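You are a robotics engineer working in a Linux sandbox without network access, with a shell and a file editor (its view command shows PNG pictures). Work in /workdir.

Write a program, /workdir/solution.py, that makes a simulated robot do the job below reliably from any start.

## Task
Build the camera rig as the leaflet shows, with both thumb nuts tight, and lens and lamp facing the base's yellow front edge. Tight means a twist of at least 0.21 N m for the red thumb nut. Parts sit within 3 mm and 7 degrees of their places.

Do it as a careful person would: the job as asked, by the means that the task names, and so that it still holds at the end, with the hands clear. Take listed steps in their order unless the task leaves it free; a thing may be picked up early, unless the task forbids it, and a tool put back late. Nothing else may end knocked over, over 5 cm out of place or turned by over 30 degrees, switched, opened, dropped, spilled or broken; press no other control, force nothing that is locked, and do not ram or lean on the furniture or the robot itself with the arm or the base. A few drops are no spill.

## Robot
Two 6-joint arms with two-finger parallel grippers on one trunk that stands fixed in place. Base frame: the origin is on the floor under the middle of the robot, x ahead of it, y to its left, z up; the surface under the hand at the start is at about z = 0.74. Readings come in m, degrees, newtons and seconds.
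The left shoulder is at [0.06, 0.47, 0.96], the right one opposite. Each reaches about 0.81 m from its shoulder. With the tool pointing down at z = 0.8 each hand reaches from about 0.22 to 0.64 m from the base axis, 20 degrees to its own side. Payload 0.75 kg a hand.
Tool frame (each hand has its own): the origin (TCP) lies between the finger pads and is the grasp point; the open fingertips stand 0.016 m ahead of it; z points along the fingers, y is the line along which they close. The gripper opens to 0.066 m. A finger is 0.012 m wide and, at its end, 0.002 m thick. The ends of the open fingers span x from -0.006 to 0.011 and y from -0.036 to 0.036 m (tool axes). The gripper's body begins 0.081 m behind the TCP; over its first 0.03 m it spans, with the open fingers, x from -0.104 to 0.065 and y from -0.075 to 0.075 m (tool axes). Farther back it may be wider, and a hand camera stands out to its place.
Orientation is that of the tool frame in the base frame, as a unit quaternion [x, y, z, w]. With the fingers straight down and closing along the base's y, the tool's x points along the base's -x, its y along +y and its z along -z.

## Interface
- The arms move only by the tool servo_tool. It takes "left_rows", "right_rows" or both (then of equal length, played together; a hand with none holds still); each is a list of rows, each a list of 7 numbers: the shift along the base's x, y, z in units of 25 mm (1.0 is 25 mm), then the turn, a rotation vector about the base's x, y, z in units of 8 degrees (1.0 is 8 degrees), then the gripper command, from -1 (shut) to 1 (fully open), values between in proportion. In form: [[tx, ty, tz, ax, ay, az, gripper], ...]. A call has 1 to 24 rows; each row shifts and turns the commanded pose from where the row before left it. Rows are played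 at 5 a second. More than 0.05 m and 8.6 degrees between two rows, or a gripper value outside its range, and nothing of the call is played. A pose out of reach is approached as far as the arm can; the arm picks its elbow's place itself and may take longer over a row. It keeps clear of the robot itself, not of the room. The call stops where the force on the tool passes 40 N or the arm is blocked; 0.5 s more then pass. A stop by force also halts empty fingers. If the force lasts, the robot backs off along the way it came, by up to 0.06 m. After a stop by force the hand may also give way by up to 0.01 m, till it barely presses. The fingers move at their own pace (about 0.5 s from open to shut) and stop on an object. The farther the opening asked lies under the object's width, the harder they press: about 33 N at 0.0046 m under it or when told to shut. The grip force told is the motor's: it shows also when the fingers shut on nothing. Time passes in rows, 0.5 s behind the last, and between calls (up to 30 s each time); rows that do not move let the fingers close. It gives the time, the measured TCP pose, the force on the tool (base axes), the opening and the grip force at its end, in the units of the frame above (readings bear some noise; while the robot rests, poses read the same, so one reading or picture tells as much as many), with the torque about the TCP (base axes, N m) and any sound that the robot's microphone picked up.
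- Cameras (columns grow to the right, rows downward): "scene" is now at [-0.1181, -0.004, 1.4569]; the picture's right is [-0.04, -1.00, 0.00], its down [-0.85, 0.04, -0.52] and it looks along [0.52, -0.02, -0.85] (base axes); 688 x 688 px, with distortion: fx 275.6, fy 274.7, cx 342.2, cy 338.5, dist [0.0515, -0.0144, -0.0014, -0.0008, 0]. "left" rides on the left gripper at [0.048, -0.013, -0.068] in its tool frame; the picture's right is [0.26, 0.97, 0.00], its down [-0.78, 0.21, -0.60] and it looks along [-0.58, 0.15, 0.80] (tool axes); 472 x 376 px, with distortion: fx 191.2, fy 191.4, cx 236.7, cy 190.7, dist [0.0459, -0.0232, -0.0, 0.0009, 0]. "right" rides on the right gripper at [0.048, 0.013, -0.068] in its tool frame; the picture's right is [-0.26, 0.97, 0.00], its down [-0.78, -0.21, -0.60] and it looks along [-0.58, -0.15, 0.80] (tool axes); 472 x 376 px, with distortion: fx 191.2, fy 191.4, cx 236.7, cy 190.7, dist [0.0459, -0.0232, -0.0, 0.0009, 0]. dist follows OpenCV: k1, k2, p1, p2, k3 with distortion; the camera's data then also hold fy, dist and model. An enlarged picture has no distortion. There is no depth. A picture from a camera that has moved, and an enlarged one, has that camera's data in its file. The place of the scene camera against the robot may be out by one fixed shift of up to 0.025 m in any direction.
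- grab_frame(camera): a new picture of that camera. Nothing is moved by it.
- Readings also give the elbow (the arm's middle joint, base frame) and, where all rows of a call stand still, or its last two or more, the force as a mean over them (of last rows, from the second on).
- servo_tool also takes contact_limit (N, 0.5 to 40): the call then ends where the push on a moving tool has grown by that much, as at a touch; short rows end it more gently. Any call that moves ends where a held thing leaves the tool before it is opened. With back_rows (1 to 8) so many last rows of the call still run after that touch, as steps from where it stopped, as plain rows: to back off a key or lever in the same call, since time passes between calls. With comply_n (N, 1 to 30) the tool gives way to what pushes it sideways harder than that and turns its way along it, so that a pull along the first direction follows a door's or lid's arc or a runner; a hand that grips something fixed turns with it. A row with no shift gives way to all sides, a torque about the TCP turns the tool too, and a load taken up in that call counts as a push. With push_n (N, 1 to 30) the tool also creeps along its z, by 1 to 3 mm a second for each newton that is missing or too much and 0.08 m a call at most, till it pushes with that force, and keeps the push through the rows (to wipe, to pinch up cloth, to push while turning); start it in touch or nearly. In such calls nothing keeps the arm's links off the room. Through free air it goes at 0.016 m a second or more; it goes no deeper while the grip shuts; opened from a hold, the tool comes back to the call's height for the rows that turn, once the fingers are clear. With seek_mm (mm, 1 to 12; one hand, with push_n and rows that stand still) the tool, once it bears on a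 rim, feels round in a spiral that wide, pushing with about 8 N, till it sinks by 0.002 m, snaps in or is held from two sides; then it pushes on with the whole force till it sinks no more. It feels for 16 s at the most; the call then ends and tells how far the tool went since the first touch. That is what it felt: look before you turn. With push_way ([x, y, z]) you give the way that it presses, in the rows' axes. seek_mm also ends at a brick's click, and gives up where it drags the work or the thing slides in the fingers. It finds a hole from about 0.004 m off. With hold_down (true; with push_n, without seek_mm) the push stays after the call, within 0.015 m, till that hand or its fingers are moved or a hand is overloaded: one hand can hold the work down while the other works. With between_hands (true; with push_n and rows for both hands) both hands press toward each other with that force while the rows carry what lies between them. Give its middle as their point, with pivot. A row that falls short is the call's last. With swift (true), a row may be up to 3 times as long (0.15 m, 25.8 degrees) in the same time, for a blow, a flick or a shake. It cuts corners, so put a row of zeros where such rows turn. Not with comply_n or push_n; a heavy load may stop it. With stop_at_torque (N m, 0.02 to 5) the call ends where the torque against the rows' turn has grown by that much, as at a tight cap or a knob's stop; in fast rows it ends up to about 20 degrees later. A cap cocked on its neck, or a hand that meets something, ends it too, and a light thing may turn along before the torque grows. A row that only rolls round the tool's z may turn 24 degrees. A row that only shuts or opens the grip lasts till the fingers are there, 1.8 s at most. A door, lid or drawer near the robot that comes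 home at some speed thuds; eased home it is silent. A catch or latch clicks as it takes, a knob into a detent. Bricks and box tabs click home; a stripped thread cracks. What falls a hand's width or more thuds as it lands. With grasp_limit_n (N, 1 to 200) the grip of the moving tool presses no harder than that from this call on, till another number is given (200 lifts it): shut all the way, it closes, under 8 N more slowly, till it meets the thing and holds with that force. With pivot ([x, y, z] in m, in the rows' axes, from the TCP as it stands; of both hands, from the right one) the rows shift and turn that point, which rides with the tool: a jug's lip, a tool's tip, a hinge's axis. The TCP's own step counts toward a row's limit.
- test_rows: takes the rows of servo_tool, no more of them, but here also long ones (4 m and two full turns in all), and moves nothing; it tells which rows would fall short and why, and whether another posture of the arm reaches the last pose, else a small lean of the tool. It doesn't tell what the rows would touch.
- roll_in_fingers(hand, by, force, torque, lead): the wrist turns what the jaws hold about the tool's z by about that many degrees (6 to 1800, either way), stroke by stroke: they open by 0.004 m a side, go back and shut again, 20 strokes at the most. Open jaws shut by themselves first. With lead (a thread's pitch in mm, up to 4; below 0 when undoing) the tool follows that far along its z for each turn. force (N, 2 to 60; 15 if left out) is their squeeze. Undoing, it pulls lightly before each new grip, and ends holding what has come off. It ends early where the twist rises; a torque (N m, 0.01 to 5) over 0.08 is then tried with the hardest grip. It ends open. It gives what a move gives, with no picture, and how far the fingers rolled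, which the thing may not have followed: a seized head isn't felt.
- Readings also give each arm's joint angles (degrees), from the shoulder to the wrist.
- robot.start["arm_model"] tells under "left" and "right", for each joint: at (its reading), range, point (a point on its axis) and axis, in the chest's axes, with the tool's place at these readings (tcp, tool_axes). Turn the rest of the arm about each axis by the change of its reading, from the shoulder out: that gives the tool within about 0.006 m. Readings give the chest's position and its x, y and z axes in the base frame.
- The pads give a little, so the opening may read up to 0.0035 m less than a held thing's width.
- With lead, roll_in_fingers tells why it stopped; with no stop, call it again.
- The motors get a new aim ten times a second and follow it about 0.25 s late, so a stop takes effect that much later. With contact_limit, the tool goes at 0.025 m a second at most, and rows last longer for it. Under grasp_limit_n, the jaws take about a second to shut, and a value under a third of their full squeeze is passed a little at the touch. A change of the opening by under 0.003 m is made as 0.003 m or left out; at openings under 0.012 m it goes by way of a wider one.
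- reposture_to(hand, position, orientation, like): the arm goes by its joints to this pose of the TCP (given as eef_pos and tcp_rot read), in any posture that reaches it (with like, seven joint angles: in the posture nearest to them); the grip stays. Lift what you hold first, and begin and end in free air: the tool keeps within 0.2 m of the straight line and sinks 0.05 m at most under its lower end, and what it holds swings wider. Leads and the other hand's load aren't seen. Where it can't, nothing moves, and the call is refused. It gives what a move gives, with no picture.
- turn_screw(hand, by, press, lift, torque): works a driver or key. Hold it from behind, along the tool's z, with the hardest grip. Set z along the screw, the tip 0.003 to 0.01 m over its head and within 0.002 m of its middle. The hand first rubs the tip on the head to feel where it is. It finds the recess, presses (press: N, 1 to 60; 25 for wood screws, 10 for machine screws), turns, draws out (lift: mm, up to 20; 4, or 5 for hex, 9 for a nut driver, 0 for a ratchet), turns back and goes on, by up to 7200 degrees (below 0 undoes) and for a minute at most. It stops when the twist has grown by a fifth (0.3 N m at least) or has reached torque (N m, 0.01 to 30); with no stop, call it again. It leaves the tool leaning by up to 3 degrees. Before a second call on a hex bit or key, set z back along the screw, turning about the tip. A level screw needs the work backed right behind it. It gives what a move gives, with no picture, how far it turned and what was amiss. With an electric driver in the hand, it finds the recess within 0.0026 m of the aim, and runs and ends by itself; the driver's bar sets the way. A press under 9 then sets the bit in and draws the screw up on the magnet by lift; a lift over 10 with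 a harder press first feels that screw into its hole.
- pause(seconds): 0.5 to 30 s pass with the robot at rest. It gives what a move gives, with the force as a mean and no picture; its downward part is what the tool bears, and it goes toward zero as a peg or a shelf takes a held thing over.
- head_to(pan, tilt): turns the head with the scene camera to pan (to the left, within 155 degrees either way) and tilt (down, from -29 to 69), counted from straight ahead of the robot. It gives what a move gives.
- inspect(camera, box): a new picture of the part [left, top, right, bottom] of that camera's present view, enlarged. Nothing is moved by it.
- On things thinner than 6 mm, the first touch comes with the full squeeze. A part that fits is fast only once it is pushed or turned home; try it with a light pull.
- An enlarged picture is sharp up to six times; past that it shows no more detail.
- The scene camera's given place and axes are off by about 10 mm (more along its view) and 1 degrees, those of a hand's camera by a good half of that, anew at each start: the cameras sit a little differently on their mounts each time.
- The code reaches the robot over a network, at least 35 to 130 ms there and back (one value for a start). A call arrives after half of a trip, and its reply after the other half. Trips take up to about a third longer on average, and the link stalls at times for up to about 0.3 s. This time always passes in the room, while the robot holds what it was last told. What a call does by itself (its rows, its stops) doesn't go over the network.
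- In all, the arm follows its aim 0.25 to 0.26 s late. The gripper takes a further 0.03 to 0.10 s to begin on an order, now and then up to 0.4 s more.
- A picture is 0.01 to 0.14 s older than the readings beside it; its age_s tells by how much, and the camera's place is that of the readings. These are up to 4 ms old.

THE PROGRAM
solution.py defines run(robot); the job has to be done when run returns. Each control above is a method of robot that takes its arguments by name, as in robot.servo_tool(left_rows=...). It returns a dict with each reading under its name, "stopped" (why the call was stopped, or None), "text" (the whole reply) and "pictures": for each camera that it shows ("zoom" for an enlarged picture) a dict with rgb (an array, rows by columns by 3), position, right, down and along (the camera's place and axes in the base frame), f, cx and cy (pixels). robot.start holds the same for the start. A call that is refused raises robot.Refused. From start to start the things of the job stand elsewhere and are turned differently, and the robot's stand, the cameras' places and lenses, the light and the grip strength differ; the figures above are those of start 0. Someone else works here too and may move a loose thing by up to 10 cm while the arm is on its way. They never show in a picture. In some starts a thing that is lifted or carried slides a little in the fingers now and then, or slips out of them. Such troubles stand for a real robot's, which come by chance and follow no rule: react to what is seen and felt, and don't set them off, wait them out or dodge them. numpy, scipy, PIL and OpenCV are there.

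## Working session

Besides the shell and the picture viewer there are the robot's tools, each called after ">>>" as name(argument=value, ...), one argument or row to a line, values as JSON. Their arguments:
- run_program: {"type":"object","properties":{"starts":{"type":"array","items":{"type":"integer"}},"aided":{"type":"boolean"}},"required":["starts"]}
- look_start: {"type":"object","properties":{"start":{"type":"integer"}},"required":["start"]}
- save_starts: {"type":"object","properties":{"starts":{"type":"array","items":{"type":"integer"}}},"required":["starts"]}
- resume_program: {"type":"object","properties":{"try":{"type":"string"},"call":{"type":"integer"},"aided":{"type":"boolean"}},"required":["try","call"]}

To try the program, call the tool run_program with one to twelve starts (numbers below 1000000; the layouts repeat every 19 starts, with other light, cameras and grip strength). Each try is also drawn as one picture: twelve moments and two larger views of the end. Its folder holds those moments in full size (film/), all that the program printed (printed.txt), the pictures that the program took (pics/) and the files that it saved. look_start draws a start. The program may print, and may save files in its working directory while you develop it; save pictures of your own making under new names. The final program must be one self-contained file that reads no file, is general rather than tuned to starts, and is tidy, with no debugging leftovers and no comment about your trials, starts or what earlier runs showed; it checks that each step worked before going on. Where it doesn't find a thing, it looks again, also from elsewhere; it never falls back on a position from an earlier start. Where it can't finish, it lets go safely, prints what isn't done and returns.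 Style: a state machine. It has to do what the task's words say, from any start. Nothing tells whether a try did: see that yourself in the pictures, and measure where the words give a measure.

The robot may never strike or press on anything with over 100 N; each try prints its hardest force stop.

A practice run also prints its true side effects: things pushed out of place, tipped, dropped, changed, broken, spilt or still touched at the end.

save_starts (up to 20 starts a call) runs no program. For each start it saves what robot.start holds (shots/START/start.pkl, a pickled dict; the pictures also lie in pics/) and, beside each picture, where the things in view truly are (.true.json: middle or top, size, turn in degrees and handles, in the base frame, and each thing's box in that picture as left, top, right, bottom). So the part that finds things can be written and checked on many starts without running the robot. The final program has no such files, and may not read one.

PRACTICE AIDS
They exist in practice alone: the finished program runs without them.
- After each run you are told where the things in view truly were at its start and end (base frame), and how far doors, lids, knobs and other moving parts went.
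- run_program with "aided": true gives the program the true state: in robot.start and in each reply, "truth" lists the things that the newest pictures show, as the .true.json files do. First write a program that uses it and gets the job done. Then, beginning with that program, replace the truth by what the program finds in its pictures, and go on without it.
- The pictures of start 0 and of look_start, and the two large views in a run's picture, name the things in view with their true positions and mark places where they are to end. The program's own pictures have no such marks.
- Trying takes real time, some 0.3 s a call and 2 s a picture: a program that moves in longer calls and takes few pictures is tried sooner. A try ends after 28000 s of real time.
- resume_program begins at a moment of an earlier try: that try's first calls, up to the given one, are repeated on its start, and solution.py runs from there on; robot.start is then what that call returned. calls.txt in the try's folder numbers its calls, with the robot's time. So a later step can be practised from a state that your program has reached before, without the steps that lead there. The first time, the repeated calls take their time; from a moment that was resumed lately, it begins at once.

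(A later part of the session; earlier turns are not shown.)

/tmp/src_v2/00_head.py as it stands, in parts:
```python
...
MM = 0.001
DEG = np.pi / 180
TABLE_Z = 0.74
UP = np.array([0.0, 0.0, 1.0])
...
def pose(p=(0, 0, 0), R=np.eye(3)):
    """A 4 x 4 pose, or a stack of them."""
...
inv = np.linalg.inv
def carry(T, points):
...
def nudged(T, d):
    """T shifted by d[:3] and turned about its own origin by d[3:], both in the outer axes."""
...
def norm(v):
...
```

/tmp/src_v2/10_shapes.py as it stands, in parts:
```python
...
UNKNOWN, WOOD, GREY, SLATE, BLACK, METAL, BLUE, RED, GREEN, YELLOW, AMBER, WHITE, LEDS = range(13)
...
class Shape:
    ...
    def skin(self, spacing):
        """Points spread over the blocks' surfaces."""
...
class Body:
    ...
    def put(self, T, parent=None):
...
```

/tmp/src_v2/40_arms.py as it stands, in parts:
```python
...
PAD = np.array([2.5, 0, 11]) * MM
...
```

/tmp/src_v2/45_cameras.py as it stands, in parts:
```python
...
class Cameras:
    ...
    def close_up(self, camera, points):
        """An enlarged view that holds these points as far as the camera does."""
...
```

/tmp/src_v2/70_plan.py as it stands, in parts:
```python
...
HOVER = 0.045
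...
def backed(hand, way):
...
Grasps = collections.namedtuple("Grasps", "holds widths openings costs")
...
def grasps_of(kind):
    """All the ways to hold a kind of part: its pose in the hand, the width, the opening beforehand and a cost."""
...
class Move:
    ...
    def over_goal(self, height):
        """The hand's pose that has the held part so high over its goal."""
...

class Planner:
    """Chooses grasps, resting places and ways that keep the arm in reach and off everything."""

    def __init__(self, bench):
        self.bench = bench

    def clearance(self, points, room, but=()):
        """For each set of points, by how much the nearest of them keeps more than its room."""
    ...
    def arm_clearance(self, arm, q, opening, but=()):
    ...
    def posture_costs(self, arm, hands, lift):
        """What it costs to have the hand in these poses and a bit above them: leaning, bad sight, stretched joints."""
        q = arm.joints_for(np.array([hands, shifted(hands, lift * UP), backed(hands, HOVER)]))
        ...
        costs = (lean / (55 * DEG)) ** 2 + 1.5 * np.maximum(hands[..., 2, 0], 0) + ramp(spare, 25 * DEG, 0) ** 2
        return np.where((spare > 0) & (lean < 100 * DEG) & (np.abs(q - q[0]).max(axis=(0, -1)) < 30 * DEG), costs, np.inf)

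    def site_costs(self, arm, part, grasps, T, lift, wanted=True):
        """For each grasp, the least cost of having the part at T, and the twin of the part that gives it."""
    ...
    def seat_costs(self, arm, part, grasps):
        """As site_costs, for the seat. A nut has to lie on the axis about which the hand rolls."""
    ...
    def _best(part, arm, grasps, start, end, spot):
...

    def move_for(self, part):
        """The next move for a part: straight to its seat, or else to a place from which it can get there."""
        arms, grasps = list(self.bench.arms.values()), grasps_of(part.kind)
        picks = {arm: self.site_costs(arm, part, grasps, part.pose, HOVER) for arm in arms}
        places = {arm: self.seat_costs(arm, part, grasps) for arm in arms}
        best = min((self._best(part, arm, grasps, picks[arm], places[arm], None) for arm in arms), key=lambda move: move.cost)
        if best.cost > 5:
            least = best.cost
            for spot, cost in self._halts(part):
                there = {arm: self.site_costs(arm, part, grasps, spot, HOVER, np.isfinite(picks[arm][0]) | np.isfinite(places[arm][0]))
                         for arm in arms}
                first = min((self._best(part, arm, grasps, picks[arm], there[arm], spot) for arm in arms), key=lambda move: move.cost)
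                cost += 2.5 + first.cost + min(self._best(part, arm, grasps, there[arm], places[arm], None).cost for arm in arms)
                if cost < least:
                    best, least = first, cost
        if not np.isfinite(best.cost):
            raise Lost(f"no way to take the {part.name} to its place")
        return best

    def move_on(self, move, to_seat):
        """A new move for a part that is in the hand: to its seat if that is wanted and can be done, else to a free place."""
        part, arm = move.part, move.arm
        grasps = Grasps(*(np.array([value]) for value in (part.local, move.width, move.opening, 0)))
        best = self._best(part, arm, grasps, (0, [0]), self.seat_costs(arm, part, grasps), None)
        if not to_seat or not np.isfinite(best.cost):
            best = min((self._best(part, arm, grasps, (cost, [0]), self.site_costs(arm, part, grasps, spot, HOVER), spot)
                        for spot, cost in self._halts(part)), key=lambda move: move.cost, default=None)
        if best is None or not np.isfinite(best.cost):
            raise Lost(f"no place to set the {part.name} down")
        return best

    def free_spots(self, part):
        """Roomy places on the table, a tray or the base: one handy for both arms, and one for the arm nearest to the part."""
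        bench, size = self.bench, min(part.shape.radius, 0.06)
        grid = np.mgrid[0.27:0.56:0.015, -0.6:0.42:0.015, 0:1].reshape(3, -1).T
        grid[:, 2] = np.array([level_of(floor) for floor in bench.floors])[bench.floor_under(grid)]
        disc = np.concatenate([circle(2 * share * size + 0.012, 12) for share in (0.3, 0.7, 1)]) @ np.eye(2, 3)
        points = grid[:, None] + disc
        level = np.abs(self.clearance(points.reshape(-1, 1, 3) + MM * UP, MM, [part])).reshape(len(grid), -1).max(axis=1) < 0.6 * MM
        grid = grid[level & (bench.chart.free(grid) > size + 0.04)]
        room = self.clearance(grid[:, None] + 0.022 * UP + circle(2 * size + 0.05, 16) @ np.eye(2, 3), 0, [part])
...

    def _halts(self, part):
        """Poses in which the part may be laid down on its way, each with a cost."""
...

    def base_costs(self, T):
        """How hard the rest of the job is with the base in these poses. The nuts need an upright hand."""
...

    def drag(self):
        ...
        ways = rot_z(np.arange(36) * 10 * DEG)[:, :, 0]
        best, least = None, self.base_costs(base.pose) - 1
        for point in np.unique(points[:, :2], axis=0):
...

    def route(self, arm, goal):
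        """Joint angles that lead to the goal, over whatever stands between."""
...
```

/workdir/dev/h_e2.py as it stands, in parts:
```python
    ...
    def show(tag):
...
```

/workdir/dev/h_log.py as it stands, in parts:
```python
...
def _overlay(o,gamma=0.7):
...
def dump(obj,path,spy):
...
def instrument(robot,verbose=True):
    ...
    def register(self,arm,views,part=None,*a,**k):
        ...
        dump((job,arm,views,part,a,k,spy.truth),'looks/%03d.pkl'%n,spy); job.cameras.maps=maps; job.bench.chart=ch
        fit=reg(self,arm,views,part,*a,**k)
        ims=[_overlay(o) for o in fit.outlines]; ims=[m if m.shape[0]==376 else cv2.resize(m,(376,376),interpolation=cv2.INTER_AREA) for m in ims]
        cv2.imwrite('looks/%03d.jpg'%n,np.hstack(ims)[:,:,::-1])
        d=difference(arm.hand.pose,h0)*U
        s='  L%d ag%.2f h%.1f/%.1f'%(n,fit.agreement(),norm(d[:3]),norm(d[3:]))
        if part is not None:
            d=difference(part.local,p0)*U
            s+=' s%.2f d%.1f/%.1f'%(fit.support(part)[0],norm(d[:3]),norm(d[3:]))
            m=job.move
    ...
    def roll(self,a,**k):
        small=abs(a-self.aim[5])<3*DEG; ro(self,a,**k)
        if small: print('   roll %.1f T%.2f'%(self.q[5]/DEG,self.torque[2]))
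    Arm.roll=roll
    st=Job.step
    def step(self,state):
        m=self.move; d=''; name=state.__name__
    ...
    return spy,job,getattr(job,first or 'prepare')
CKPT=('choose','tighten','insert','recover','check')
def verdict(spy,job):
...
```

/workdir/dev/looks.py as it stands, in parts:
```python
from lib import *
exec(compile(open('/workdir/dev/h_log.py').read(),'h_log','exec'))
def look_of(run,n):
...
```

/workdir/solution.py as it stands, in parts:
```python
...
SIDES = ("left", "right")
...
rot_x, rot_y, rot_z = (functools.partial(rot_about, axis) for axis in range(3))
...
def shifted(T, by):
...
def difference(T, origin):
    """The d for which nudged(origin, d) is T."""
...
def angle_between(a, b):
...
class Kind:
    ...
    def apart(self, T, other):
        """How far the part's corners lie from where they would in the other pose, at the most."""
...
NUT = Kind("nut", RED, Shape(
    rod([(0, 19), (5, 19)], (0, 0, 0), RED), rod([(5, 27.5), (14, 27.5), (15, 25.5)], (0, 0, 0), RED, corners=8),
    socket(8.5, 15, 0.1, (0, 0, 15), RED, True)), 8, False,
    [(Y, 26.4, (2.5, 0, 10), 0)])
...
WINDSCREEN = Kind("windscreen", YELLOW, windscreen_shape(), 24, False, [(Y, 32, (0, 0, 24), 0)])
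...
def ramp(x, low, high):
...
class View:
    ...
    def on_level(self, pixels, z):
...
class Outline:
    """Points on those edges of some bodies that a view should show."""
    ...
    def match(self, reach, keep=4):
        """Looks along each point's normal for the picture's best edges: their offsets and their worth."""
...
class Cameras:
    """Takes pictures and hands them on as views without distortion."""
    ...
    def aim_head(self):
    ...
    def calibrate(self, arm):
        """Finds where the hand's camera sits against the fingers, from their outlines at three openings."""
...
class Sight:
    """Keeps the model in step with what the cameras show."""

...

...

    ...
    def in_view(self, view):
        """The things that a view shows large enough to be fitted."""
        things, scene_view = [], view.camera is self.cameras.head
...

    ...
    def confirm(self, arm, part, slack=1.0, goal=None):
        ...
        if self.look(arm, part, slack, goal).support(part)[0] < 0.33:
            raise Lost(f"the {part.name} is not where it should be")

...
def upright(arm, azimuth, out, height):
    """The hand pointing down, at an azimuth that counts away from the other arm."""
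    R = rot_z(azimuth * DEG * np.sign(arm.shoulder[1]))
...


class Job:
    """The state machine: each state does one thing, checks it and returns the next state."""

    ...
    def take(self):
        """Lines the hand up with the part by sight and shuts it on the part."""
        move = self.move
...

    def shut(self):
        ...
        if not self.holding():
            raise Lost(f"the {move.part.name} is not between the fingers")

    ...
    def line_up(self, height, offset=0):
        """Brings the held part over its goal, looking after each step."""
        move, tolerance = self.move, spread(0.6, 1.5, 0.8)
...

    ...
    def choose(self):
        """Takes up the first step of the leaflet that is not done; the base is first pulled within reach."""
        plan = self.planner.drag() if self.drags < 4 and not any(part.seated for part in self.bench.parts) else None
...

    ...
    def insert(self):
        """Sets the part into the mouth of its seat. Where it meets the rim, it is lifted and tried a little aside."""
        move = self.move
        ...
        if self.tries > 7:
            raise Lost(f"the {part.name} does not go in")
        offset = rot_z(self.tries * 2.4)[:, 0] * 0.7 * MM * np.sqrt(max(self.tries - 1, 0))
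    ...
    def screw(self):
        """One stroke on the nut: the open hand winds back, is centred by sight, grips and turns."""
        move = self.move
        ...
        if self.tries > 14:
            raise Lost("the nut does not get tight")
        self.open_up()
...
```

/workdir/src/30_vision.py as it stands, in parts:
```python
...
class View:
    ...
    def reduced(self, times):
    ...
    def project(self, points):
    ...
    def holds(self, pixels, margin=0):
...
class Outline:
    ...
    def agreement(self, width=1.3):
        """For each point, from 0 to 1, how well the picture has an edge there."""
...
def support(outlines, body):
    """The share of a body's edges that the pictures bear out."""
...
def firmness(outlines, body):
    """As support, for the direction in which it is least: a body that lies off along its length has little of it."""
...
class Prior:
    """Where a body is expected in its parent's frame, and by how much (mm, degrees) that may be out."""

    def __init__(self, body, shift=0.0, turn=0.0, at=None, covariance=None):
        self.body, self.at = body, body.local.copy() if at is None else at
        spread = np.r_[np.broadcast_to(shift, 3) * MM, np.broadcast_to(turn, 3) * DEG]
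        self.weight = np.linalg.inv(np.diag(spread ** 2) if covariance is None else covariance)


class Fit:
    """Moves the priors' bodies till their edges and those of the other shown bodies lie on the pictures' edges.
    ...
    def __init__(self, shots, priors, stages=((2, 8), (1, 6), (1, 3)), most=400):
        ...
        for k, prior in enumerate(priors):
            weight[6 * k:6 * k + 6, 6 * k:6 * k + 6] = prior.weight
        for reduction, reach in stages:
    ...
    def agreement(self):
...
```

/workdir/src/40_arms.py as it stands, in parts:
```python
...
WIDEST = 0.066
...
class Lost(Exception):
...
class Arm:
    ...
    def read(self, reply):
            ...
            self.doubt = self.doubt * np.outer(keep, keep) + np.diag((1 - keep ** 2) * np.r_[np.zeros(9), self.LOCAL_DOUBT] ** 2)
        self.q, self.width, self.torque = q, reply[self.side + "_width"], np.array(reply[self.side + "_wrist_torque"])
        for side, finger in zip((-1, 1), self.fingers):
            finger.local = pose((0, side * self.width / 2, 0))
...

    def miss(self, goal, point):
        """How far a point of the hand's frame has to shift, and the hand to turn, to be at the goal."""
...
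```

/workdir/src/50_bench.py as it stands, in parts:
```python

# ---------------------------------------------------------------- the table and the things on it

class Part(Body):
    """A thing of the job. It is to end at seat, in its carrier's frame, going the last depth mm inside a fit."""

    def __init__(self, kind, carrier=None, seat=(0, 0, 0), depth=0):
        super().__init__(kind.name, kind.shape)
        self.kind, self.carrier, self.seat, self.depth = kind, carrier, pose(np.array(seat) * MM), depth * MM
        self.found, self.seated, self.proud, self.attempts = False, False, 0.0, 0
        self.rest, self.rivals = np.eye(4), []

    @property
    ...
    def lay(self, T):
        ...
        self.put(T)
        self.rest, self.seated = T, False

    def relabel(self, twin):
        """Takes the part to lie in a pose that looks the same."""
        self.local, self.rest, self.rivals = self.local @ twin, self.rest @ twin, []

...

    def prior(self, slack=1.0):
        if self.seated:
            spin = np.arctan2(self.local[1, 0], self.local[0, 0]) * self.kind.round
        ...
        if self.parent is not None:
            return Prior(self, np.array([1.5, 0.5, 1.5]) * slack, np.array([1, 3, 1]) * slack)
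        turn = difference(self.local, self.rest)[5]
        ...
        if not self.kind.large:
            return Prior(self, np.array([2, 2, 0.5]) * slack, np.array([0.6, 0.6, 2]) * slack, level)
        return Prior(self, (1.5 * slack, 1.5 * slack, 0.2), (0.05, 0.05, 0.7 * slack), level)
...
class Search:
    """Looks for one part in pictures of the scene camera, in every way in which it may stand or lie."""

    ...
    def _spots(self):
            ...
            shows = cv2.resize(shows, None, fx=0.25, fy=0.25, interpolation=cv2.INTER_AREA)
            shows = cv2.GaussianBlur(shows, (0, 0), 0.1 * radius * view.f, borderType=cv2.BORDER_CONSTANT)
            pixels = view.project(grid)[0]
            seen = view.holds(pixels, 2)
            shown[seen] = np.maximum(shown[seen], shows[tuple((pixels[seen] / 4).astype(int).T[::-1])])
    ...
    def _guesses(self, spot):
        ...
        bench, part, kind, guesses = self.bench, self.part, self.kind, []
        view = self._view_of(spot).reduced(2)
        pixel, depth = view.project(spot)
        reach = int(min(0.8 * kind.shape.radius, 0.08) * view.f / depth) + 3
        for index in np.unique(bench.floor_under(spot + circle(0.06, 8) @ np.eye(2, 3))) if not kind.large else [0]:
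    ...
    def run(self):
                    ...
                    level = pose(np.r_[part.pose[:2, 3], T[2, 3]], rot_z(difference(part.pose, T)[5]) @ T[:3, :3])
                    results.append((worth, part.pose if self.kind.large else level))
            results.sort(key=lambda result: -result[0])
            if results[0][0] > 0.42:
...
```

View /workdir/pics/a.png

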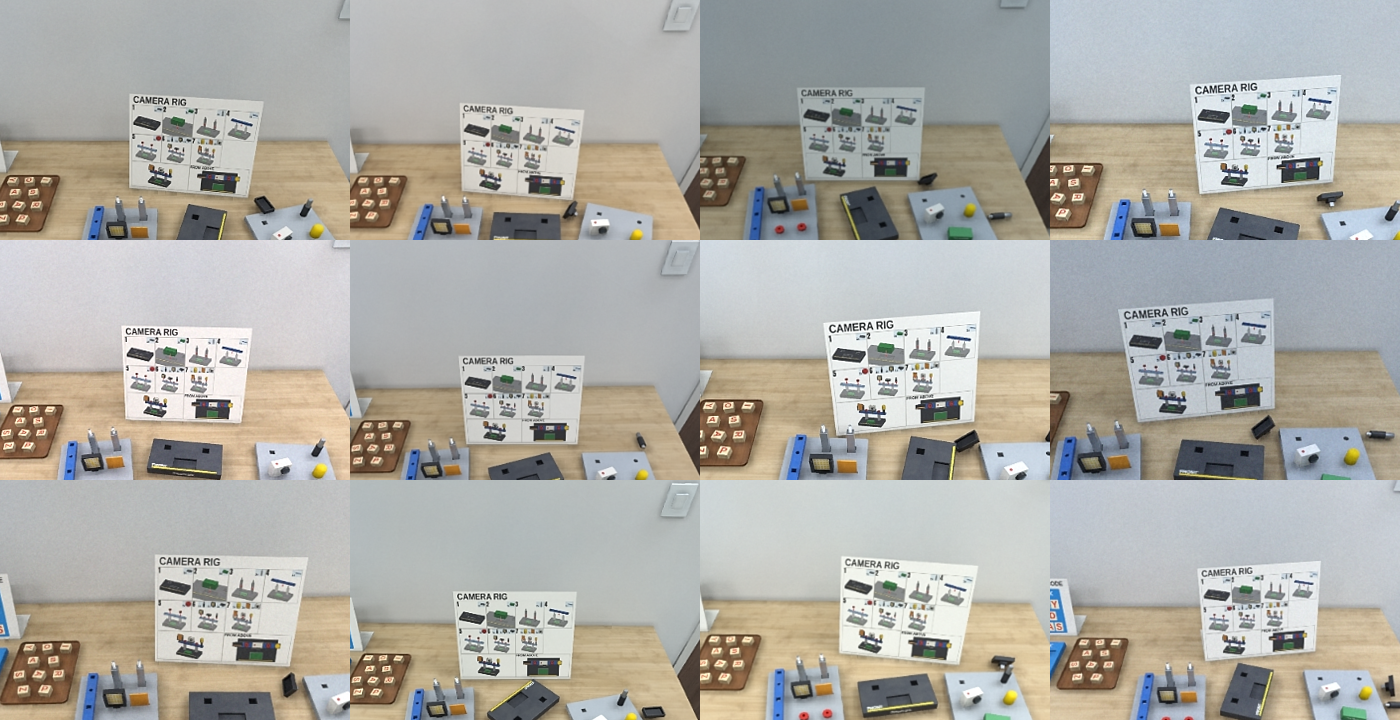

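```bash
cd /workdir && python3 - <<'E'
import re
def sub(path,old,new,count=1):
    s=open(path).read(); assert old in s,(path,old[:60]); open(path,'w').write(s.replace(old,new,count))
# ---- vision: priors that turn about a point
sub('src/30_vision.py','''    """Where a body is expected in its parent's frame, and by how much (mm, degrees) that may be out."""

    def __init__(self, body, shift=0.0, turn=0.0, at=None, covariance=None):
        self.body, self.at = body, body.local.copy() if at is None else at
        spread = np.r_[np.broadcast_to(shift, 3) * MM, np.broadcast_to(turn, 3) * DEG]
        self.weight = np.linalg.inv(np.diag(spread ** 2) if covariance is None else covariance)
''','''    """Where a body is expected in its parent's frame, and by how much (mm, degrees about a pivot) that may be out."""

    def __init__(self, body, shift=0.0, turn=0.0, at=None, pivot=None, covariance=None):
        self.body, self.at = body, body.local.copy() if at is None else at
        spread = np.diag(np.r_[np.broadcast_to(shift, 3) * MM, np.broadcast_to(turn, 3) * DEG])
        if pivot is not None:
            spread[3:, :3] = np.cross(spread[3:, 3:], self.at[:3, 3] - pivot)
        self.covariance = spread.T @ spread if covariance is None else covariance
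''')
sub('src/30_vision.py','weight[6 * k:6 * k + 6, 6 * k:6 * k + 6] = prior.weight','weight[6 * k:6 * k + 6, 6 * k:6 * k + 6] = inv(prior.covariance)')
# ---- bench
sub('src/50_bench.py','''    """A thing of the job. It is to end at seat, in its carrier's frame, going the last depth mm inside a fit."""
''','''    """A thing of the job. It is to end at seat, in its carrier's frame, going the last depth mm inside a fit.

    It is seated once it is taken to be there, and done once that has been checked. A nut stands proud till it is tight.
    """
''')
sub('src/50_bench.py','''        self.found, self.seated, self.proud, self.attempts = False, False, 0.0, 0
        self.rest, self.rivals = np.eye(4), []
''','''        self.found = self.seated = self.done = self.tight = False
        self.rest, self.rivals, self.proud = np.eye(4), [], 0.0
''')
sub('src/50_bench.py','''        self.rest, self.seated = T, False

''','''        self.rest, self.seated, self.done = T, False, False

    def sit(self, T):
        self.put(T, self.carrier)
        self.found = self.seated = True

''')
sub('src/50_bench.py','self.local, self.rest, self.rivals = self.local @ twin, self.rest @ twin, []','self.local, self.rest = self.local @ twin, self.rest @ twin')
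sub('src/50_bench.py','return Prior(self, np.array([1.5, 0.5, 1.5]) * slack, np.array([1, 3, 1]) * slack)','return Prior(self, np.array([1.2, 0.5, 1.2]) * slack, np.array([1, 3, 1]) * slack, pivot=PAD)')
sub('src/50_bench.py','''return Prior(self, np.array([2, 2, 0.5]) * slack, np.array([0.6, 0.6, 2]) * slack, level)''','''return Prior(self, np.array([2, 2, 0.5]) * slack, np.array([0.6, 0.6, 2]) * slack, level, self.centre)''')
sub('src/50_bench.py','''    """Looks for one part in pictures of the scene camera, in every way in which it may stand or lie."""''','''    """Looks for one part in some views of the table, in every way in which it may stand or lie."""''')
sub('src/50_bench.py','''            shows = cv2.GaussianBlur(shows, (0, 0), 0.1 * radius * view.f, borderType=cv2.BORDER_CONSTANT)
            pixels = view.project(grid)[0]
''','''            size = radius * view.f / (view.camera.pose[2, 3] - TABLE_Z)
            shows = cv2.GaussianBlur(shows, (0, 0), 0.07 * size, borderType=cv2.BORDER_CONSTANT)
            pixels = view.project(grid)[0]
''')
sub('src/50_bench.py','''        view = self._view_of(spot).reduced(2)
''','''        view = self._view_of(spot)
        view = view.reduced(1 + (kind.shape.radius * view.f > 14 * view.project(spot)[1]))
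''')
E
cat > src/60_sight.py <<'E'


class Sight:
    """Keeps the model in step with what the cameras show."""

    def __init__(self, cameras, bench):
        self.cameras, self.bench = cameras, bench

    # With the scene camera

    def tiles(self):
        return [self.cameras.close_up(self.cameras.head, np.array([[x, y + side, TABLE_Z + 0.02] for x in (0.22, 0.75) for side in (-0.24, 0.24)]))
                for y in (0.34, -0.03, -0.4)]

    def survey(self, with_parts=True):
        """Looks over the table, and searches for each loose thing that is not where the model has it."""
        bench, whole, tiles = self.bench, self.cameras.whole(self.cameras.head), self.tiles()
        large, first = [bench.base] + bench.trays, not bench.base.found and not bench.trays[0].found
        if first:
            bench.chart = Chart(whole)
        for part in large:
            if not part.found or firmness(self._fit_things(tiles, [part], 4).outlines, part) < 0.3:
                Search(bench, part, [whole]).run()
        large = [part for part in large if part.found]
        if not bench.base.found:
            raise Lost("the base is not in sight")
        self._fit_things(tiles, large, 15, Prior(whole.camera, (2, 2, 20), (1, 1, 0.1)) if first else Prior(whole.camera, 0.3, 0.03))
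        if first:
            bench.chart = Chart(whole, large)
        if with_parts:
            loose = sorted((part for part in bench.parts if not part.seated), key=lambda part: PLAINEST_FIRST.index(part.kind.paint))
            for part in loose:
                part.found = part.found and Search(bench, part, tiles).refine() > 0.25
            for part in loose:
                if not part.found:
                    Search(bench, part, tiles).run()

    def doubtful(self):
        """The seated parts that the scene camera does not show in their seats."""
        seated = [part for part in self.bench.parts if part.seated]
        corners = np.concatenate([carry(part.pose, part.shape.corners) for part in seated + [self.bench.base]])
        view = self.cameras.close_up(self.cameras.head, corners)
        fit = self._fit_things([view], [self.bench.base] + seated, 2, Prior(view.camera, 0.3, 0.05))
        return [part for part in seated if firmness(fit.outlines, part) < 0.2 or not part.in_place()]

    def _fit_things(self, views, things, slack, *priors):
        scene = self.bench.scene
        return Fit([(view, things, scene) for view in views], [thing.prior(slack) for thing in things] + list(priors), ((2, 4), (1, 4), (1, 3)))

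    # With a hand's camera

    def views(self, arm, part, goal):
        """A part is looked at closely; on the way to its goal it is also watched by the scene camera."""
        views = [self.cameras.whole(arm.camera)]
        if part is not None and not part.kind.large:
            points = np.concatenate([carry(T, part.shape.corners) for T in (part.pose, part.pose if goal is None else goal)])
            views.append(self.cameras.close_up(arm.camera, points.mean(axis=0) + 1.2 * (points - points.mean(axis=0))))
            if goal is not None:
                views.append(self.cameras.close_up(self.cameras.head, np.r_[points, [self.bench.base.centre]]))
        return views

    def look(self, arm, part=None, slack=1.0, goal=None):
        """Fits the model to new pictures, and tells whether they show the part where the model then has it."""
        views = self.views(arm, part, goal)
        outlines = self.register(arm, views, part, slack)
        if part is None:
            return True
        if part.rivals or support(outlines, part) < 0.45 or firmness(outlines, part) < 0.3:
            self.recapture(views, part)
            outlines = self.register(arm, views, part, slack)
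        return support(outlines, part) > 0.33 and firmness(outlines, part) > 0.12

    def confirm(self, arm, part, slack=1.0, goal=None):
        if not self.look(arm, part, slack, goal):
            raise Lost(f"the {part.name} is not where it should be")

    def seek(self, arm, part):
        """Searches for a missing part in what the hand's camera shows."""
        views = self.views(arm, None, None)
        self.register(arm, views)
        Search(self.bench, part, views).run()

    def in_view(self, view):
        """The things that a view shows large enough to be fitted."""
        things, scene_view = [], view.camera is self.cameras.head
        for thing in self.bench.things:
            pixels, depth = view.project(carry(thing.pose, thing.kind.skin[::7]))
            near = scene_view | (depth > 0.02) & (depth < (0.5 if thing.kind.large else 0.3))
            if np.mean(view.holds(pixels) & near) > 0.1:
                things.append(thing)
        return things

    def register(self, arm, views, part=None, slack=1.0):
        """Fits the hand and the things before it to the views; what the pictures do not bear out is taken back."""
        scene, head = self.bench.scene, self.cameras.head
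        shots = [(view, self.in_view(view), scene) for view in views]
        if not shots[0][1]:
            return []
        things = [thing for thing in self.bench.things if any(thing in shot[1] for shot in shots)]
        before = {body: body.local for body in things + [arm.hand, head]}
        priors = [arm.prior()] + [thing.prior(slack if thing is part else 1) for thing in things]
        doubt = np.sqrt(priors[0].covariance.diagonal())
        reach = 3 * (norm(doubt[3:]) + norm(doubt[:3]) / 0.2) / 1.7
        if reach > 5 * DEG and arm.held is None:
            aim_camera(views[0], shots[0][1], scene, arm.hand, reach)
            Fit(shots[:1], priors[:1], ((4, 4), (2, 6), (2, 4)), 120)
        Fit(shots[:1], priors, ((4, 5),) * (slack > 3) + ((2, 4), (1, 4)), 150)
        if views[-1].camera is head and shots[-1][1]:
            priors.append(Prior(head, 1, 0.2))
            Fit(shots[-1:], priors[-1:], ((2, 6),), 120)
        fit = Fit([shot for shot in shots if shot[1]], priors, ((1, 6), (1, 4), (1, 3)), 250)
        borne = fit.agreement() > 0.35 and (part is None or support(fit.outlines, part) > 0.33)
        for body, local in before.items():
            if not borne or body in things and support(fit.outlines, body) < 0.2:
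                body.local = local
        if borne:
            arm.learn(fit.covariance(arm.hand))
        return fit.outlines

    def recapture(self, views, part):
        """Tries a part that shows badly in other poses nearby, and in those that the search could not rule out."""
        shots, found = [(view, [part], self.bench.scene) for view in views], []
        covariance, start = part.prior(4).covariance, part.local
        steps = np.random.default_rng(0).multivariate_normal(np.zeros(6), covariance, 24)
        trials = [(start, part.rest, 0.1)] + [(T, T, 0) for T in part.rivals] + [(nudged(start, step), part.rest, 0) for step in steps]
        for part.local, part.rest, favour in trials:
            Fit(shots[:1], [part.prior(4)], ((4, 5), (2, 4)), 60)
            outlines = Fit(shots, [part.prior(3)], ((1, 5), (1, 3)), 100).outlines
            found.append((support(outlines, part) + firmness(outlines, part) + favour, part.local, part.rest))
        worth, local, rest = max(found, key=lambda trial: trial[0])
        part.local, part.rest = (local, rest) if worth > 0.7 else trials[0][:2]
        part.rivals = []
E
python3 - <<'E'
def sub(path,old,new,count=1):
    s=open(path).read(); assert old in s,(path,old[:60]); open(path,'w').write(s.replace(old,new,count))
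sub('/workdir/src/50_bench.py','''    def prior(self, slack=1.0):
''','''    def in_place(self):
        astray = self.astray()
        return norm(astray[:3] - self.proud * UP) < 2.8 * MM and norm(astray[3:]) < 6 * DEG

    def prior(self, slack=1.0):
''')
sub('/workdir/src/50_bench.py','''# ---------------------------------------------------------------- the table and the things on it
''','''# ---------------------------------------------------------------- the table and the things on it

PLAINEST_FIRST = (BLUE, GREEN, RED, AMBER, YELLOW, BLACK, WHITE, METAL)

''')
sub('/workdir/src/50_bench.py','''                    results.append((worth, part.pose if self.kind.large else level))
''','''                    results.append((worth, level))
''')
E
sed -n '/def run(self)/,$p' src/50_bench.py
```

```text
    def run(self):
        """Lays the part at the place that suits the pictures best, and notes other places that nearly do."""
        part, results = self.part, [(0.0, self.part.pose)]
        for spot in self._spots():
            tried = 0
            for _, T, favour in self._guesses(spot):
                part.put(T)
                if tried < 8 and not self.bench.overlaps(part):
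                    tried += 1
                    worth = favour * self.refine()
                    level = pose(np.r_[part.pose[:2, 3], T[2, 3]], rot_z(difference(part.pose, T)[5]) @ T[:3, :3])
                    results.append((worth, level))
            results.sort(key=lambda result: -result[0])
            if results[0][0] > 0.42:
                break
        part.found, part.rivals = results[0][0] > 0.2, []
        part.lay(results[0][1])
        for worth, T in results[1:]:
            if worth > 0.75 * results[0][0] and all(self.kind.apart(T, other) > 5 * MM for other in [part.pose] + part.rivals):
                part.rivals.append(T)
        return results[0][0]
```

```bash
cd /workdir && cat > /tmp/ed.py <<'E'
def sub(path,old,new,count=1):
    path='/workdir/'+path
    s=open(path).read(); assert old in s,(path,old[:80]); open(path,'w').write(s.replace(old,new,count))
E
python3 - <<'E'
import sys; sys.path.insert(0,'/tmp')
from ed import sub
sub('src/50_bench.py','''                    level = pose(np.r_[part.pose[:2, 3], T[2, 3]], rot_z(difference(part.pose, T)[5]) @ T[:3, :3])
                    results.append((worth, level))
''','''                    results.append((worth, self._levelled(T)))
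''')
sub('src/50_bench.py','''    def run(self):
        """Lays the part''','''    def _levelled(self, rest):
        """The pose with the height and the lean of rest that shows where the part does now."""
        part, view = self.part, self._view_of(self.part.centre)
        centre = view.on_level(view.project(part.centre)[0], carry(rest, part.shape.centre)[2])[0]
        return pose(centre, rot_z(difference(part.pose, rest)[5]) @ rest[:3, :3]) @ pose(-part.shape.centre)

    def run(self):
        """Lays the part''')
sub('src/60_sight.py','''        if reach > 5 * DEG and arm.held is None:
            aim_camera(views[0], shots[0][1], scene, arm.hand, reach)
''','''        marks = [thing for thing in shots[0][1] if thing is not arm.held]
        if marks and reach > 5 * DEG:
            aim_camera(views[0], marks, scene, arm.hand, reach)
''')
# ---- planner
sub('src/70_plan.py','''    def __init__(self, bench):
        self.bench = bench

    def clearance''','''    def __init__(self, bench):
        self.bench, self.spurned = bench, []

    def clearance''')
sub('src/70_plan.py','''        """What it costs to have the hand in these poses and a bit above them: leaning, bad sight, stretched joints."""''',
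'''        """What it costs to have the hand in these poses and a bit above them: leaning, bad sight, stretched joints, past trouble."""''')
sub('src/70_plan.py','''        return np.where((spare > 0) & (lean''','''        for T in self.spurned:
            costs = costs + (norm(hands[..., :3, 3] - T[:3, 3]) < 0.07) * ramp((hands[..., :3, :3] * T[:3, :3]).sum(axis=(-1, -2)), 2, 3)
        return np.where((spare > 0) & (lean''')
s=open('/workdir/src/70_plan.py').read()
a=s.index('    def move_for(self, part):'); b=s.index('    def free_spots(self, part):')
s=s[:a]+'''    def move_for(self, part):
        """The next move for a part: straight to its seat, or else to a place from which it gets there more easily."""
        arms, grasps = list(self.bench.arms.values()), grasps_of(part.kind)
        picks = {arm: self.site_costs(arm, part, grasps, part.pose, HOVER) for arm in arms}
        places = {arm: self.seat_costs(arm, part, grasps) for arm in arms}
        best = cheapest(self._best(part, arm, grasps, picks[arm], places[arm], None) for arm in arms)
        if best.cost > 5:
            least = best.cost
            for spot, cost in self._halts(part):
                there = {arm: self.site_costs(arm, part, grasps, spot, HOVER, np.isfinite(picks[arm][0]) | np.isfinite(places[arm][0]))
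                         for arm in arms}
                first = cheapest(self._best(part, arm, grasps, picks[arm], there[arm], spot) for arm in arms)
                second = cheapest(self._best(part, arm, grasps, there[arm], places[arm], None) for arm in arms)
                cost += 2.5 + first.cost + min(second.cost, 30 + 10 * angle_between(spot[:3, 2], UP))
                if cost < least:
                    best, least = first, cost
        if not np.isfinite(best.cost):
            raise Lost(f"no way to take the {part.name} to its place")
        return best

    def move_at_seat(self, part):
        """A grasp on a part that is in its seat."""
        grasps = grasps_of(part.kind)
        ends = {arm: self.seat_costs(arm, part, grasps) for arm in self.bench.arms.values()}
        best = cheapest(self._best(part, arm, grasps, end, end, None) for arm, end in ends.items())
        if not np.isfinite(best.cost):
            raise Lost(f"no way to the {part.name}")
        return best

    def move_on(self, move, to_seat):
        """A new move for a part that is in the hand: to its seat if that is wanted and can be done, else to a free place."""
        part, arm = move.part, move.arm
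        grasps = Grasps(*(np.array([value]) for value in (part.local, move.width, move.opening, 0)))
        best = self._best(part, arm, grasps, (0, [0]), self.seat_costs(arm, part, grasps), None)
        if not to_seat or best.cost > 5:
            as_held = pose(R=part.pose[:3, :3]) @ pose(-part.shape.centre)
            as_held = shifted(as_held, -carry(as_held, part.shape.corners)[:, 2].min() * UP)
            best = cheapest(self._best(part, arm, grasps, (cost, [0]), self.site_costs(arm, part, grasps, spot, HOVER), spot)
                            for spot, cost in self._halts(part, [(as_held, 2 * np.pi, 10)]))
        if best is None or not np.isfinite(best.cost):
            raise Lost(f"no place to set the {part.name} down")
        return best

'''+s[b:]
a=s.index('    def _halts(self, part):'); b=s.index('    def base_costs(self, T):')
s=s[:a]+'''    def _halts(self, part, more=()):
        """Poses in which the part may be laid down on its way, each with a cost."""
        stances = [(rest, repeat, 0.25 / steady) for rest, repeat, steady in part.kind.rests if steady > 7 * DEG]
        for spot, (rest, repeat, cost) in itertools.product(self.free_spots(part), stances + list(more)):
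            for yaw in np.arange(0, repeat - 0.01, 30 * DEG):
                T = pose(spot, rot_z(yaw)) @ rest
                if self.clearance(carry(T, part.kind.skin)[None] + 0.01 * UP, 0.005, [part]) > 0:
                    yield T, cost

'''+s[b:]
s=s.replace('''class Planner:
''','''def cheapest(moves):
    return min(moves, key=lambda move: move.cost, default=None)


class Planner:
''')
open('/workdir/src/70_plan.py','w').write(s)
E
cat > src/80_job.py <<'E'


# ---------------------------------------------------------------- the job

PITCH, TIGHT = 1.25 * MM, 0.21
STROKE = np.array([-150, 165]) * DEG
PATIENCE = 8
FIRST_LOOKS = [(-35, 0.4, 1.0, 0), (-30, 0.44, 0.97, 70), (-45, 0.46, 0.97, -70)]
LOOKOUTS = [(azimuth, out, 1.02, roll) for out, roll in ((0.3, 0), (0.52, 150)) for azimuth in (-55, -25, 5)]


def spread(shift, rise, turn):
    return np.r_[np.array([shift, shift, rise]) * MM, np.full(3, turn * DEG)]


def upright(arm, azimuth, out, height, roll=0):
    """The hand pointing down, at an azimuth that counts away from the other arm."""
    R = rot_z(azimuth * DEG * np.sign(arm.shoulder[1]))
    return pose(arm.shoulder * [1, 1, 0] + R @ [out, 0, height], R @ rot_y(np.pi) @ rot_z(roll * DEG))


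class Job:
    """The state machine: each state does one thing, checks it and returns the next state."""

    def __init__(self, robot):
        self.robot = robot
        self.arms = {side: Arm(robot, side) for side in SIDES}
        self.bench = Bench(self.arms)
        self.cameras = Cameras(robot, self.arms)
        self.sight = Sight(self.cameras, self.bench)
        self.planner = Planner(self.bench)
        self.part, self.move, self.way = self.bench.base, None, None
        self.troubles, self.moves = collections.Counter(), collections.Counter()
        self.tries = self.checks = 0
        self.free_twists = []

    def run(self):
        state = self.prepare
        while state:
            state = self.step(state)

    def step(self, state):
        try:
            return state()
        except (Lost, self.robot.Refused) as trouble:
            print(trouble)
            self.troubles[self.part] += 1
            if state == self.finish:
                return self.report
            return self.recover if self.troubles[self.part] < 2 * PATIENCE else self.finish

    # Small steps that the states share

    def travel(self, arm, goal):
        for other in self.arms.values():
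            if other is not arm:
                self.park(other)
        arm.swing(self.planner.route(arm, goal))

    def park(self, arm):
        goal = upright(arm, 40, 0.28, 1.08)
        if norm(arm.hand.pose[:3, 3] - goal[:3, 3]) > 0.05:
            arm.swing(self.planner.route(arm, goal))
        if not arm.aim_known:
            arm.regain_aim()

    def survey(self):
        for arm in self.arms.values():
            self.park(arm)
        self.sight.survey()

    def begin(self, move):
        self.move, self.tries = move, 0
        self.moves[move.part] += 1
        move.part.relabel(move.twin)

    def count_try(self, most, failure):
        self.tries += 1
        if self.tries > most:
            raise Lost(failure)

    def approach(self):
        """Brings the open hand to a little behind its grasp."""
        move = self.move
        move.arm.opening = move.opening
        self.travel(move.arm, backed(move.grip, HOVER))

    def take(self):
        """Lines the hand up with the part by sight and shuts it on the part."""
        move = self.move
        arm, part = move.arm, move.part
        planned = part.pose
        self.sight.confirm(arm, part)
        if part.kind.apart(part.pose, planned) > 15 * MM:
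            raise Lost(f"the {part.name} lies otherwise than it seemed")
        arm.slide(backed(move.grip, 0.02))
        self.sight.confirm(arm, part)
        arm.settle(backed(move.grip, 0.02), PAD, spread(1, 2, 1))
        arm.slide(move.grip, pace=0.006)
        self.sight.look(arm, part)
        arm.settle(move.grip, PAD, spread(1, 1, 1.2))
        self.shut()

    def shut(self):
        move = self.move
        move.arm.set_fingers(move.width - 4 * MM if move.part.kind is WINDSCREEN else 0)
        if not self.holding():
            raise Lost(f"the {move.part.name} is not between the fingers")

    def holding(self):
        width = self.move.arm.width
        return width > MM and -5 * MM < width - self.move.width < 2.5 * MM

    def open_up(self):
        arm = self.move.arm
        arm.press(0, PAD)
        arm.held = None
        arm.set_fingers(self.move.opening)

    def let_go(self):
        self.open_up()
        self.move.arm.slide(backed(self.move.arm.hand.pose, HOVER), pace=0.008)

    def watch(self, slack=1.0):
        """Looks at the held part over its goal. Once it has slid in the fingers, it needs a new plan."""
        move = self.move
        if move.spot is not None:
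            self.sight.look(move.arm, move.part, slack, move.goal)
        else:
            self.sight.confirm(move.arm, move.part, slack, move.goal)
            slip = difference(inv(move.part.local), inv(move.hold))
            if norm(slip[:3]) > (4 if move.part.kind is NUT else 8) * MM or angle_between(move.part.local[:3, 2], move.hold[:3, 2]) > 9 * DEG:
                raise Lost(f"the {move.part.name} has slid in the fingers")

    def line_up(self, height, offset=0):
        """Brings the held part over its goal, looking after each step."""
        move = self.move
        tolerance = spread(0.6, 2.5, min(1.5, 0.08 / move.part.shape.radius))
        for _ in range(3):
            self.watch()
            goal, foot = shifted(move.over_goal(height), offset), move.part.local[:3, 3]
            near = np.all(np.abs(move.arm.miss(goal, foot)) < 4 * tolerance)
            move.arm.settle(goal, foot, tolerance)
            if near:
                return

    # States

    def prepare(self):
        for arm in self.arms.values():
            arm.regain_aim()
            self.cameras.calibrate(arm)
            arm.swing([arm.joints_for(upright(arm, 40, 0.28, 1.08))])
        self.cameras.aim_head()
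        self.sight.survey()
        for arm in self.arms.values():
            for lookout in FIRST_LOOKS:
                self.travel(arm, upright(arm, *lookout))
                self.sight.look(arm)
        return self.choose

    def choose(self):
        """Takes up the first step of the leaflet that is not done; the base is first pulled within reach."""
        bench, self.move = self.bench, None
        if self.moves[bench.base] < 4 and not any(part.seated for part in bench.parts):
            move, self.way = self.planner.drag()
            if move:
                self.begin(move)
                return self.drag
        part = next((part for part in bench.parts if not part.done), None)
        if part is None:
            return self.check
        if part is not self.part:
            self.part, self.planner.spurned = part, []
        if self.troubles[part] >= PATIENCE or self.moves[part] >= 2 * PATIENCE:
            return self.finish
        if not part.found:
            return self.search
        self.begin(self.planner.move_at_seat(part) if part.seated else self.planner.move_for(part))
        return self.revisit if part.seated else self.pick

    def search(self):
        """Looks for a part that the scene camera does not show, from above and from behind."""
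        for arm in self.arms.values():
            for lookout in LOOKOUTS:
                goal = upright(arm, *lookout)
                if self.planner.arm_clearance(arm, arm.joints_for(goal[None]), arm.opening) > 0.01:
                    self.travel(arm, goal)
                    self.sight.seek(arm, self.part)
                    if self.part.found:
                        return self.choose
        raise Lost(f"the {self.part.name} is not in sight")

    def drag(self):
        arm, base = self.move.arm, self.bench.base
        self.approach()
        self.take()
        hold = inv(arm.hand.pose) @ base.pose
        arm.tow(base.pose @ inv(self.way[0]) @ self.way @ inv(hold))
        base.put(arm.hand.pose @ hold)
        self.let_go()
        self.survey()
        return self.choose

    def pick(self):
        move = self.move
        arm, part = move.arm, move.part
        self.approach()
        self.take()
        part.put(part.pose, arm.hand)
        part.local[1, 3] -= carry(part.local @ inv(move.hold), PAD)[1]
        arm.held = part
        arm.slide(shifted(arm.hand.pose, HOVER * UP), pace=0.007)
        self.sight.confirm(arm, part, slack=2)
        return self.carry

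    def carry(self):
        move = self.move
        arm, part = move.arm, move.part
        if part.kind is NUT and move.spot is None:
            part.seat = part.seat @ pose(R=rot_z(arm.joints_for(move.over_goal(0))[5] - STROKE[0]))
        self.travel(arm, move.over_goal(0.025 if move.spot is not None else part.depth + 0.02))
        self.watch(slack=2)
        return self.insert if move.spot is None else self.lay_down

    def lay_down(self):
        move = self.move
        arm, part = move.arm, move.part
        arm.slide(move.over_goal(0.006), pace=0.006)
        self.line_up(0.006)
        arm.slide(move.over_goal(-0.003), pace=0.002, touching=True)
        part.lay(shifted(move.goal, (part.pose[:3, 3] - move.goal[:3, 3]) * [1, 1, 0]))
        self.let_go()
        self.sight.confirm(arm, part, slack=2)
        return self.choose

    def insert(self):
        """Sets the part into the mouth of its seat. Where it meets the rim, it is lifted and tried a little aside."""
        move = self.move
        arm, part = move.arm, move.part
        offset = rot_z(self.tries * 2.4)[:, 0] * 0.5 * MM * np.sqrt(max(self.tries - 1, 0))
        self.count_try(9, f"the {part.name} does not go in")
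        if part.astray()[2] < part.depth + 0.008:
            arm.slide(shifted(arm.hand.pose, (part.depth + 0.012 - part.astray()[2]) * UP), pace=0.006, touching=True)
        arm.slide(shifted(move.over_goal(part.depth + 0.0045), offset), pace=0.006)
        self.line_up(part.depth + 0.0045, offset)
        arm.slide(shifted(arm.hand.pose, (part.depth - 0.007 - part.astray()[2]) * UP), pace=0.003, touching=True)
        if part.kind is NUT:
            return self.start_thread
        return self.push_home if part.astray()[2] < part.depth - 3 * MM else self.insert

    def push_home(self):
        """Lowers the part for as long as it follows, and presses it where it sticks."""
        move = self.move
        arm, part = move.arm, move.part
        height = np.inf
        while 2 * MM < part.astray()[2] < height - 3 * MM:
            height = part.astray()[2]
            arm.slide(move.over_goal(max(height - 0.012, -0.004)), pace=0.004, touching=True)
        for force in (8, 14, 19, 0):
            self.watch()
            if part.astray()[2] < 1.8 * MM:
                part.sit(part.pose)
                self.let_go()
                return self.verify
            if part.astray()[2] > part.depth - 3 * MM:
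                break
            arm.press(force, part.local[:3, 3])
        return self.insert

    def revisit(self):
        self.approach()
        return self.verify

    def verify(self):
        """Checks from the open hand that the part sits in its place."""
        arm, part = self.move.arm, self.move.part
        if not self.sight.look(arm, part, 4, part.home):
            part.lay(part.pose)
            part.found = False
            raise Lost(f"the {part.name} is not in its seat")
        if part.kind is NUT and not part.tight:
            part.proud = np.clip(part.astray()[2], 0, part.depth)
        if not part.in_place():
            part.lay(part.pose)
            raise Lost(f"the {part.name} does not sit right")
        if part.kind is NUT and not part.tight:
            self.take()
            return self.screw
        part.done = True
        return self.choose

    def start_thread(self):
        move = self.move
        arm, nut = move.arm, move.part
        arm.roll(STROKE[1])
        self.watch()
        astray = nut.astray()
        if astray[2] > nut.depth - MM or norm(astray[:2]) > 2 * MM:
            arm.slide(shifted(arm.hand.pose, 0.008 * UP))
            arm.roll(STROKE[0])
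            return self.insert
        nut.sit(nut.pose)
        nut.proud, nut.tight, self.tries = astray[2], False, 0
        return self.screw

    def screw(self):
        """One stroke on the nut: the open hand winds back, is centred by sight, grips and turns."""
        move = self.move
        arm, nut = move.arm, move.part
        self.count_try(12, "the nut does not get tight")
        self.open_up()
        arm.roll(STROKE[0])
        self.sight.confirm(arm, nut, slack=2)
        nut.proud = np.clip(nut.astray()[2], 0, nut.depth)
        turn = difference(arm.hand.pose, move.grip)[5]
        nut.relabel(pose(R=rot_z(np.round(turn / (45 * DEG)) * 45 * DEG)))
        arm.settle(pose(nut.pose[:3, 3], rot_z(np.arctan2(nut.pose[1, 0], nut.pose[0, 0]))) @ inv(move.hold), PAD, spread(0.7, 1, 1))
        self.shut()
        before = arm.q[5]
        try:
            arm.roll(STROKE[1], stop_at_torque=0.15)
            self.free_twists.append(arm.twist)
            state = self.screw
        except Stopped:
            state = self.tighten
        self.follow_nut(arm.q[5] - before)
        return state

    def follow_nut(self, turn):
        nut = self.move.part
        nut.proud = max(nut.proud - PITCH * turn / (2 * np.pi), 0)
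        nut.local = nut.local @ pose(R=rot_z(-turn))
        nut.local[2, 3] = nut.seat[2, 3] + nut.proud

    def tighten(self):
        """Turns on in small steps till the nut bears well over the twist asked for, or begins to force the fingers apart.

        The twist is what the motor reads beyond what it read in the free strokes.
        """
        arm, nut = self.move.arm, self.move.part
        friction = np.clip(np.median(self.free_twists or [0.15]), 0.05, 0.25)
        before, width, twist = arm.q[5], arm.width, 0
        for _ in range(25):
            if twist > 1.4 * TIGHT or arm.width > width + 0.7 * MM or arm.aim[5] > JOINT_HIGH[5] or not self.holding():
                break
            arm.roll(arm.aim[5] + (1.5 * TIGHT + friction - arm.twist) / STIFFNESS[5] + 0.2 * DEG)
            twist = max(twist, arm.twist - friction)
        self.follow_nut(arm.q[5] - before)
        if twist < 1.1 * TIGHT or nut.proud > 2.5 * MM:
            return self.screw
        nut.proud, nut.tight = 0, True
        self.let_go()
        return self.verify

    def recover(self):
        """Gets the hand clear and looks over the table again. A part that is still in the hand is carried on."""
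        move = self.move
        if move:
            arm, part = move.arm, move.part
            self.planner.spurned.append(arm.hand.pose)
            at_seat = part.carrier and norm(part.astray()[:2]) < 0.01 and part.astray()[2] < part.depth + 0.04
            if arm.held and not part.seated and arm.width > MM and arm.width > move.width - 0.012:
                arm.withdraw(shifted(arm.hand.pose, (0.03 + part.depth * at_seat) * UP))
                arm.regain_aim()
                self.sight.survey(with_parts=False)
                self.begin(self.planner.move_on(move, self.troubles[part] % 3 > 0 and self.troubles[part] < PATIENCE))
                return self.carry
            if arm.held and at_seat:
                part.sit(part.home)
            elif arm.held:
                part.lay(part.pose)
                part.found = False
            self.open_up()
            arm.withdraw(backed(arm.hand.pose, HOVER))
            self.move = None
        self.survey()
        return self.choose

    def check(self):
        """Looks at the whole rig with the hands out of the way; what seems amiss gets a closer look."""
        for arm in self.arms.values():
            self.park(arm)
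        self.checks += 1
        doubtful = self.sight.doubtful() if self.checks < 3 else []
        for part in doubtful:
            part.done = False
        return self.choose if doubtful else self.finish

    def finish(self):
        for arm in self.arms.values():
            if arm.width < WIDEST - 3 * MM:
                arm.set_fingers(arm.width + 0.01)
            arm.held = None
            self.park(arm)
        return self.report

    def report(self):
        left = [part.name for part in self.bench.parts if not part.done]
        print("Not done: " + ", ".join(left) if left else "The rig is built.")


def run(robot):
    Job(robot).run()
E
python3 - <<'E'
import sys; sys.path.insert(0,'/tmp')
from ed import sub
sub('src/70_plan.py',"best, least = None, self.base_costs(base.pose) - 1","best, least = (None, None), self.base_costs(base.pose) - 1")
sub('src/40_arms.py','''        self.q, self.width, self.torque = q, reply[self.side + "_width"], np.array(reply[self.side + "_wrist_torque"])
''','''        self.q, self.width, self.twist = q, reply[self.side + "_width"], reply[self.side + "_wrist_torque"][2]
''')
sub('src/40_arms.py','''    def miss(self, goal, point):''','''    def withdraw(self, goal):
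        """Goes a short way toward the goal, as far as the joints let it."""
        self.drive(np.linspace(self.q, np.clip(self.joints_for(goal), JOINT_LOW - 5 * DEG, JOINT_HIGH + 5 * DEG), 9)[1:], touching=True)

    def miss(self, goal, point):''')
# dev hook
sub('dev/h_log.py','''        fit=reg(self,arm,views,part,*a,**k)
        ims=[_overlay(o) for o in fit.outlines]''','''        fit=reg(self,arm,views,part,*a,**k)
        if not fit: print('  L%d nothing in view'%n); return fit
        ims=[_overlay(o) for o in fit]''')
sub('dev/h_log.py',"(n,fit.agreement(),","(n,np.concatenate([[0]]+[o.agreement() for o in fit]).mean(),")
sub('dev/h_log.py',"s+=' s%.2f d%.1f/%.1f'%(fit.support(part)[0],","s+=' s%.2f f%.2f d%.1f/%.1f'%(support(fit,part),firmness(fit,part),")
sub('dev/h_log.py',"small=abs(a-self.aim[5])<3*DEG; ro(self,a,**k)\n        if small: print('   roll %.1f T%.2f'%(self.q[5]/DEG,self.torque[2]))","small=abs(a-self.aim[5])<3*DEG; ro(self,a,**k)\n        if small or k: print('   roll %.1f T%.2f w%.1f'%(self.q[5]/DEG,self.twist,self.width/MM))")
sub('dev/h_log.py',"    st=Job.step\n","""    rc=Sight.recapture
    def recapture(self,views,part):
        T=part.pose; t=time.process_time(); n=len(part.rivals); rc(self,views,part); print('  recapture %s rivals %d moved %.1f (%.1fs)'%(part.name,n,part.kind.apart(part.pose,T)/MM,time.process_time()-t))
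    Sight.recapture=recapture
    sv=Sight.survey; ns=[0]
    def survey(self,*a,**k):
        B=self.bench; old={p:(p.pose if p.found else None) for p in [B.base]+B.trays+B.parts}; t=time.process_time(); got=[]; tl=self.tiles
        def tiles():
            got.extend(tl()); self.tiles=tl; del self.tiles
            maps=job.cameras.maps; job.cameras.maps=None; dump((job,got,spy.truth),'looks/S%d.pkl'%ns[0],spy); job.cameras.maps=maps; return got
        self.tiles=tiles
        try: sv(self,*a,**k)
        finally:
            cv2.imwrite('looks/S%d.jpg'%ns[0],np.hstack([_overlay(Outline(v,B.things,B.scene,4).match(3))[80:620] for v in got])[:,:,::-1])
            s=''
            for p,T in old.items():
                if not p.found: s+=' NO %s'%p.name
                elif not p.seated and p.parent is None:
                    if T is not None and p.kind.apart(p.pose,T)>5*MM: s+=' %s moved %.0f'%(p.name,p.kind.apart(p.pose,T)/MM)
                    if p.rivals: s+=' %s+%d'%(p.name,len(p.rivals))
            print(' survey S%d%s (%.0fs)'%(ns[0],s,time.process_time()-t)); ns[0]+=1
    Sight.survey=survey
    db=Sight.doubtful
    def doubtful(self):
        ft=self._fit_things
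        def f(*a):
            fit=ft(*a); del self._fit_things; cv2.imwrite('looks/final.jpg',_overlay(fit.outlines[0])[:,:,::-1]); cv2.imwrite('looks/final_raw.jpg',fit.outlines[0].view.rgb[:,:,::-1])
            print(' final '+' '.join('%s %.2f/%.1f/%.0f'%(p.name[:3],firmness(fit.outlines,p),norm(p.astray()[:3])/MM,norm(p.astray()[3:])/DEG) for p in self.bench.parts if p.seated)); return fit
        self._fit_things=f; return db(self)
    Sight.doubtful=doubtful
    st=Job.step
""")
sub('dev/h_log.py',"CKPT=('choose','tighten','insert','recover','check')","CKPT=('choose','tighten','insert','recover','check','carry')")
E
./build.sh dev/h_log.py; python3 -m pyflakes solution.py 2>/dev/null | head
```

```text
2274 solution.py
```

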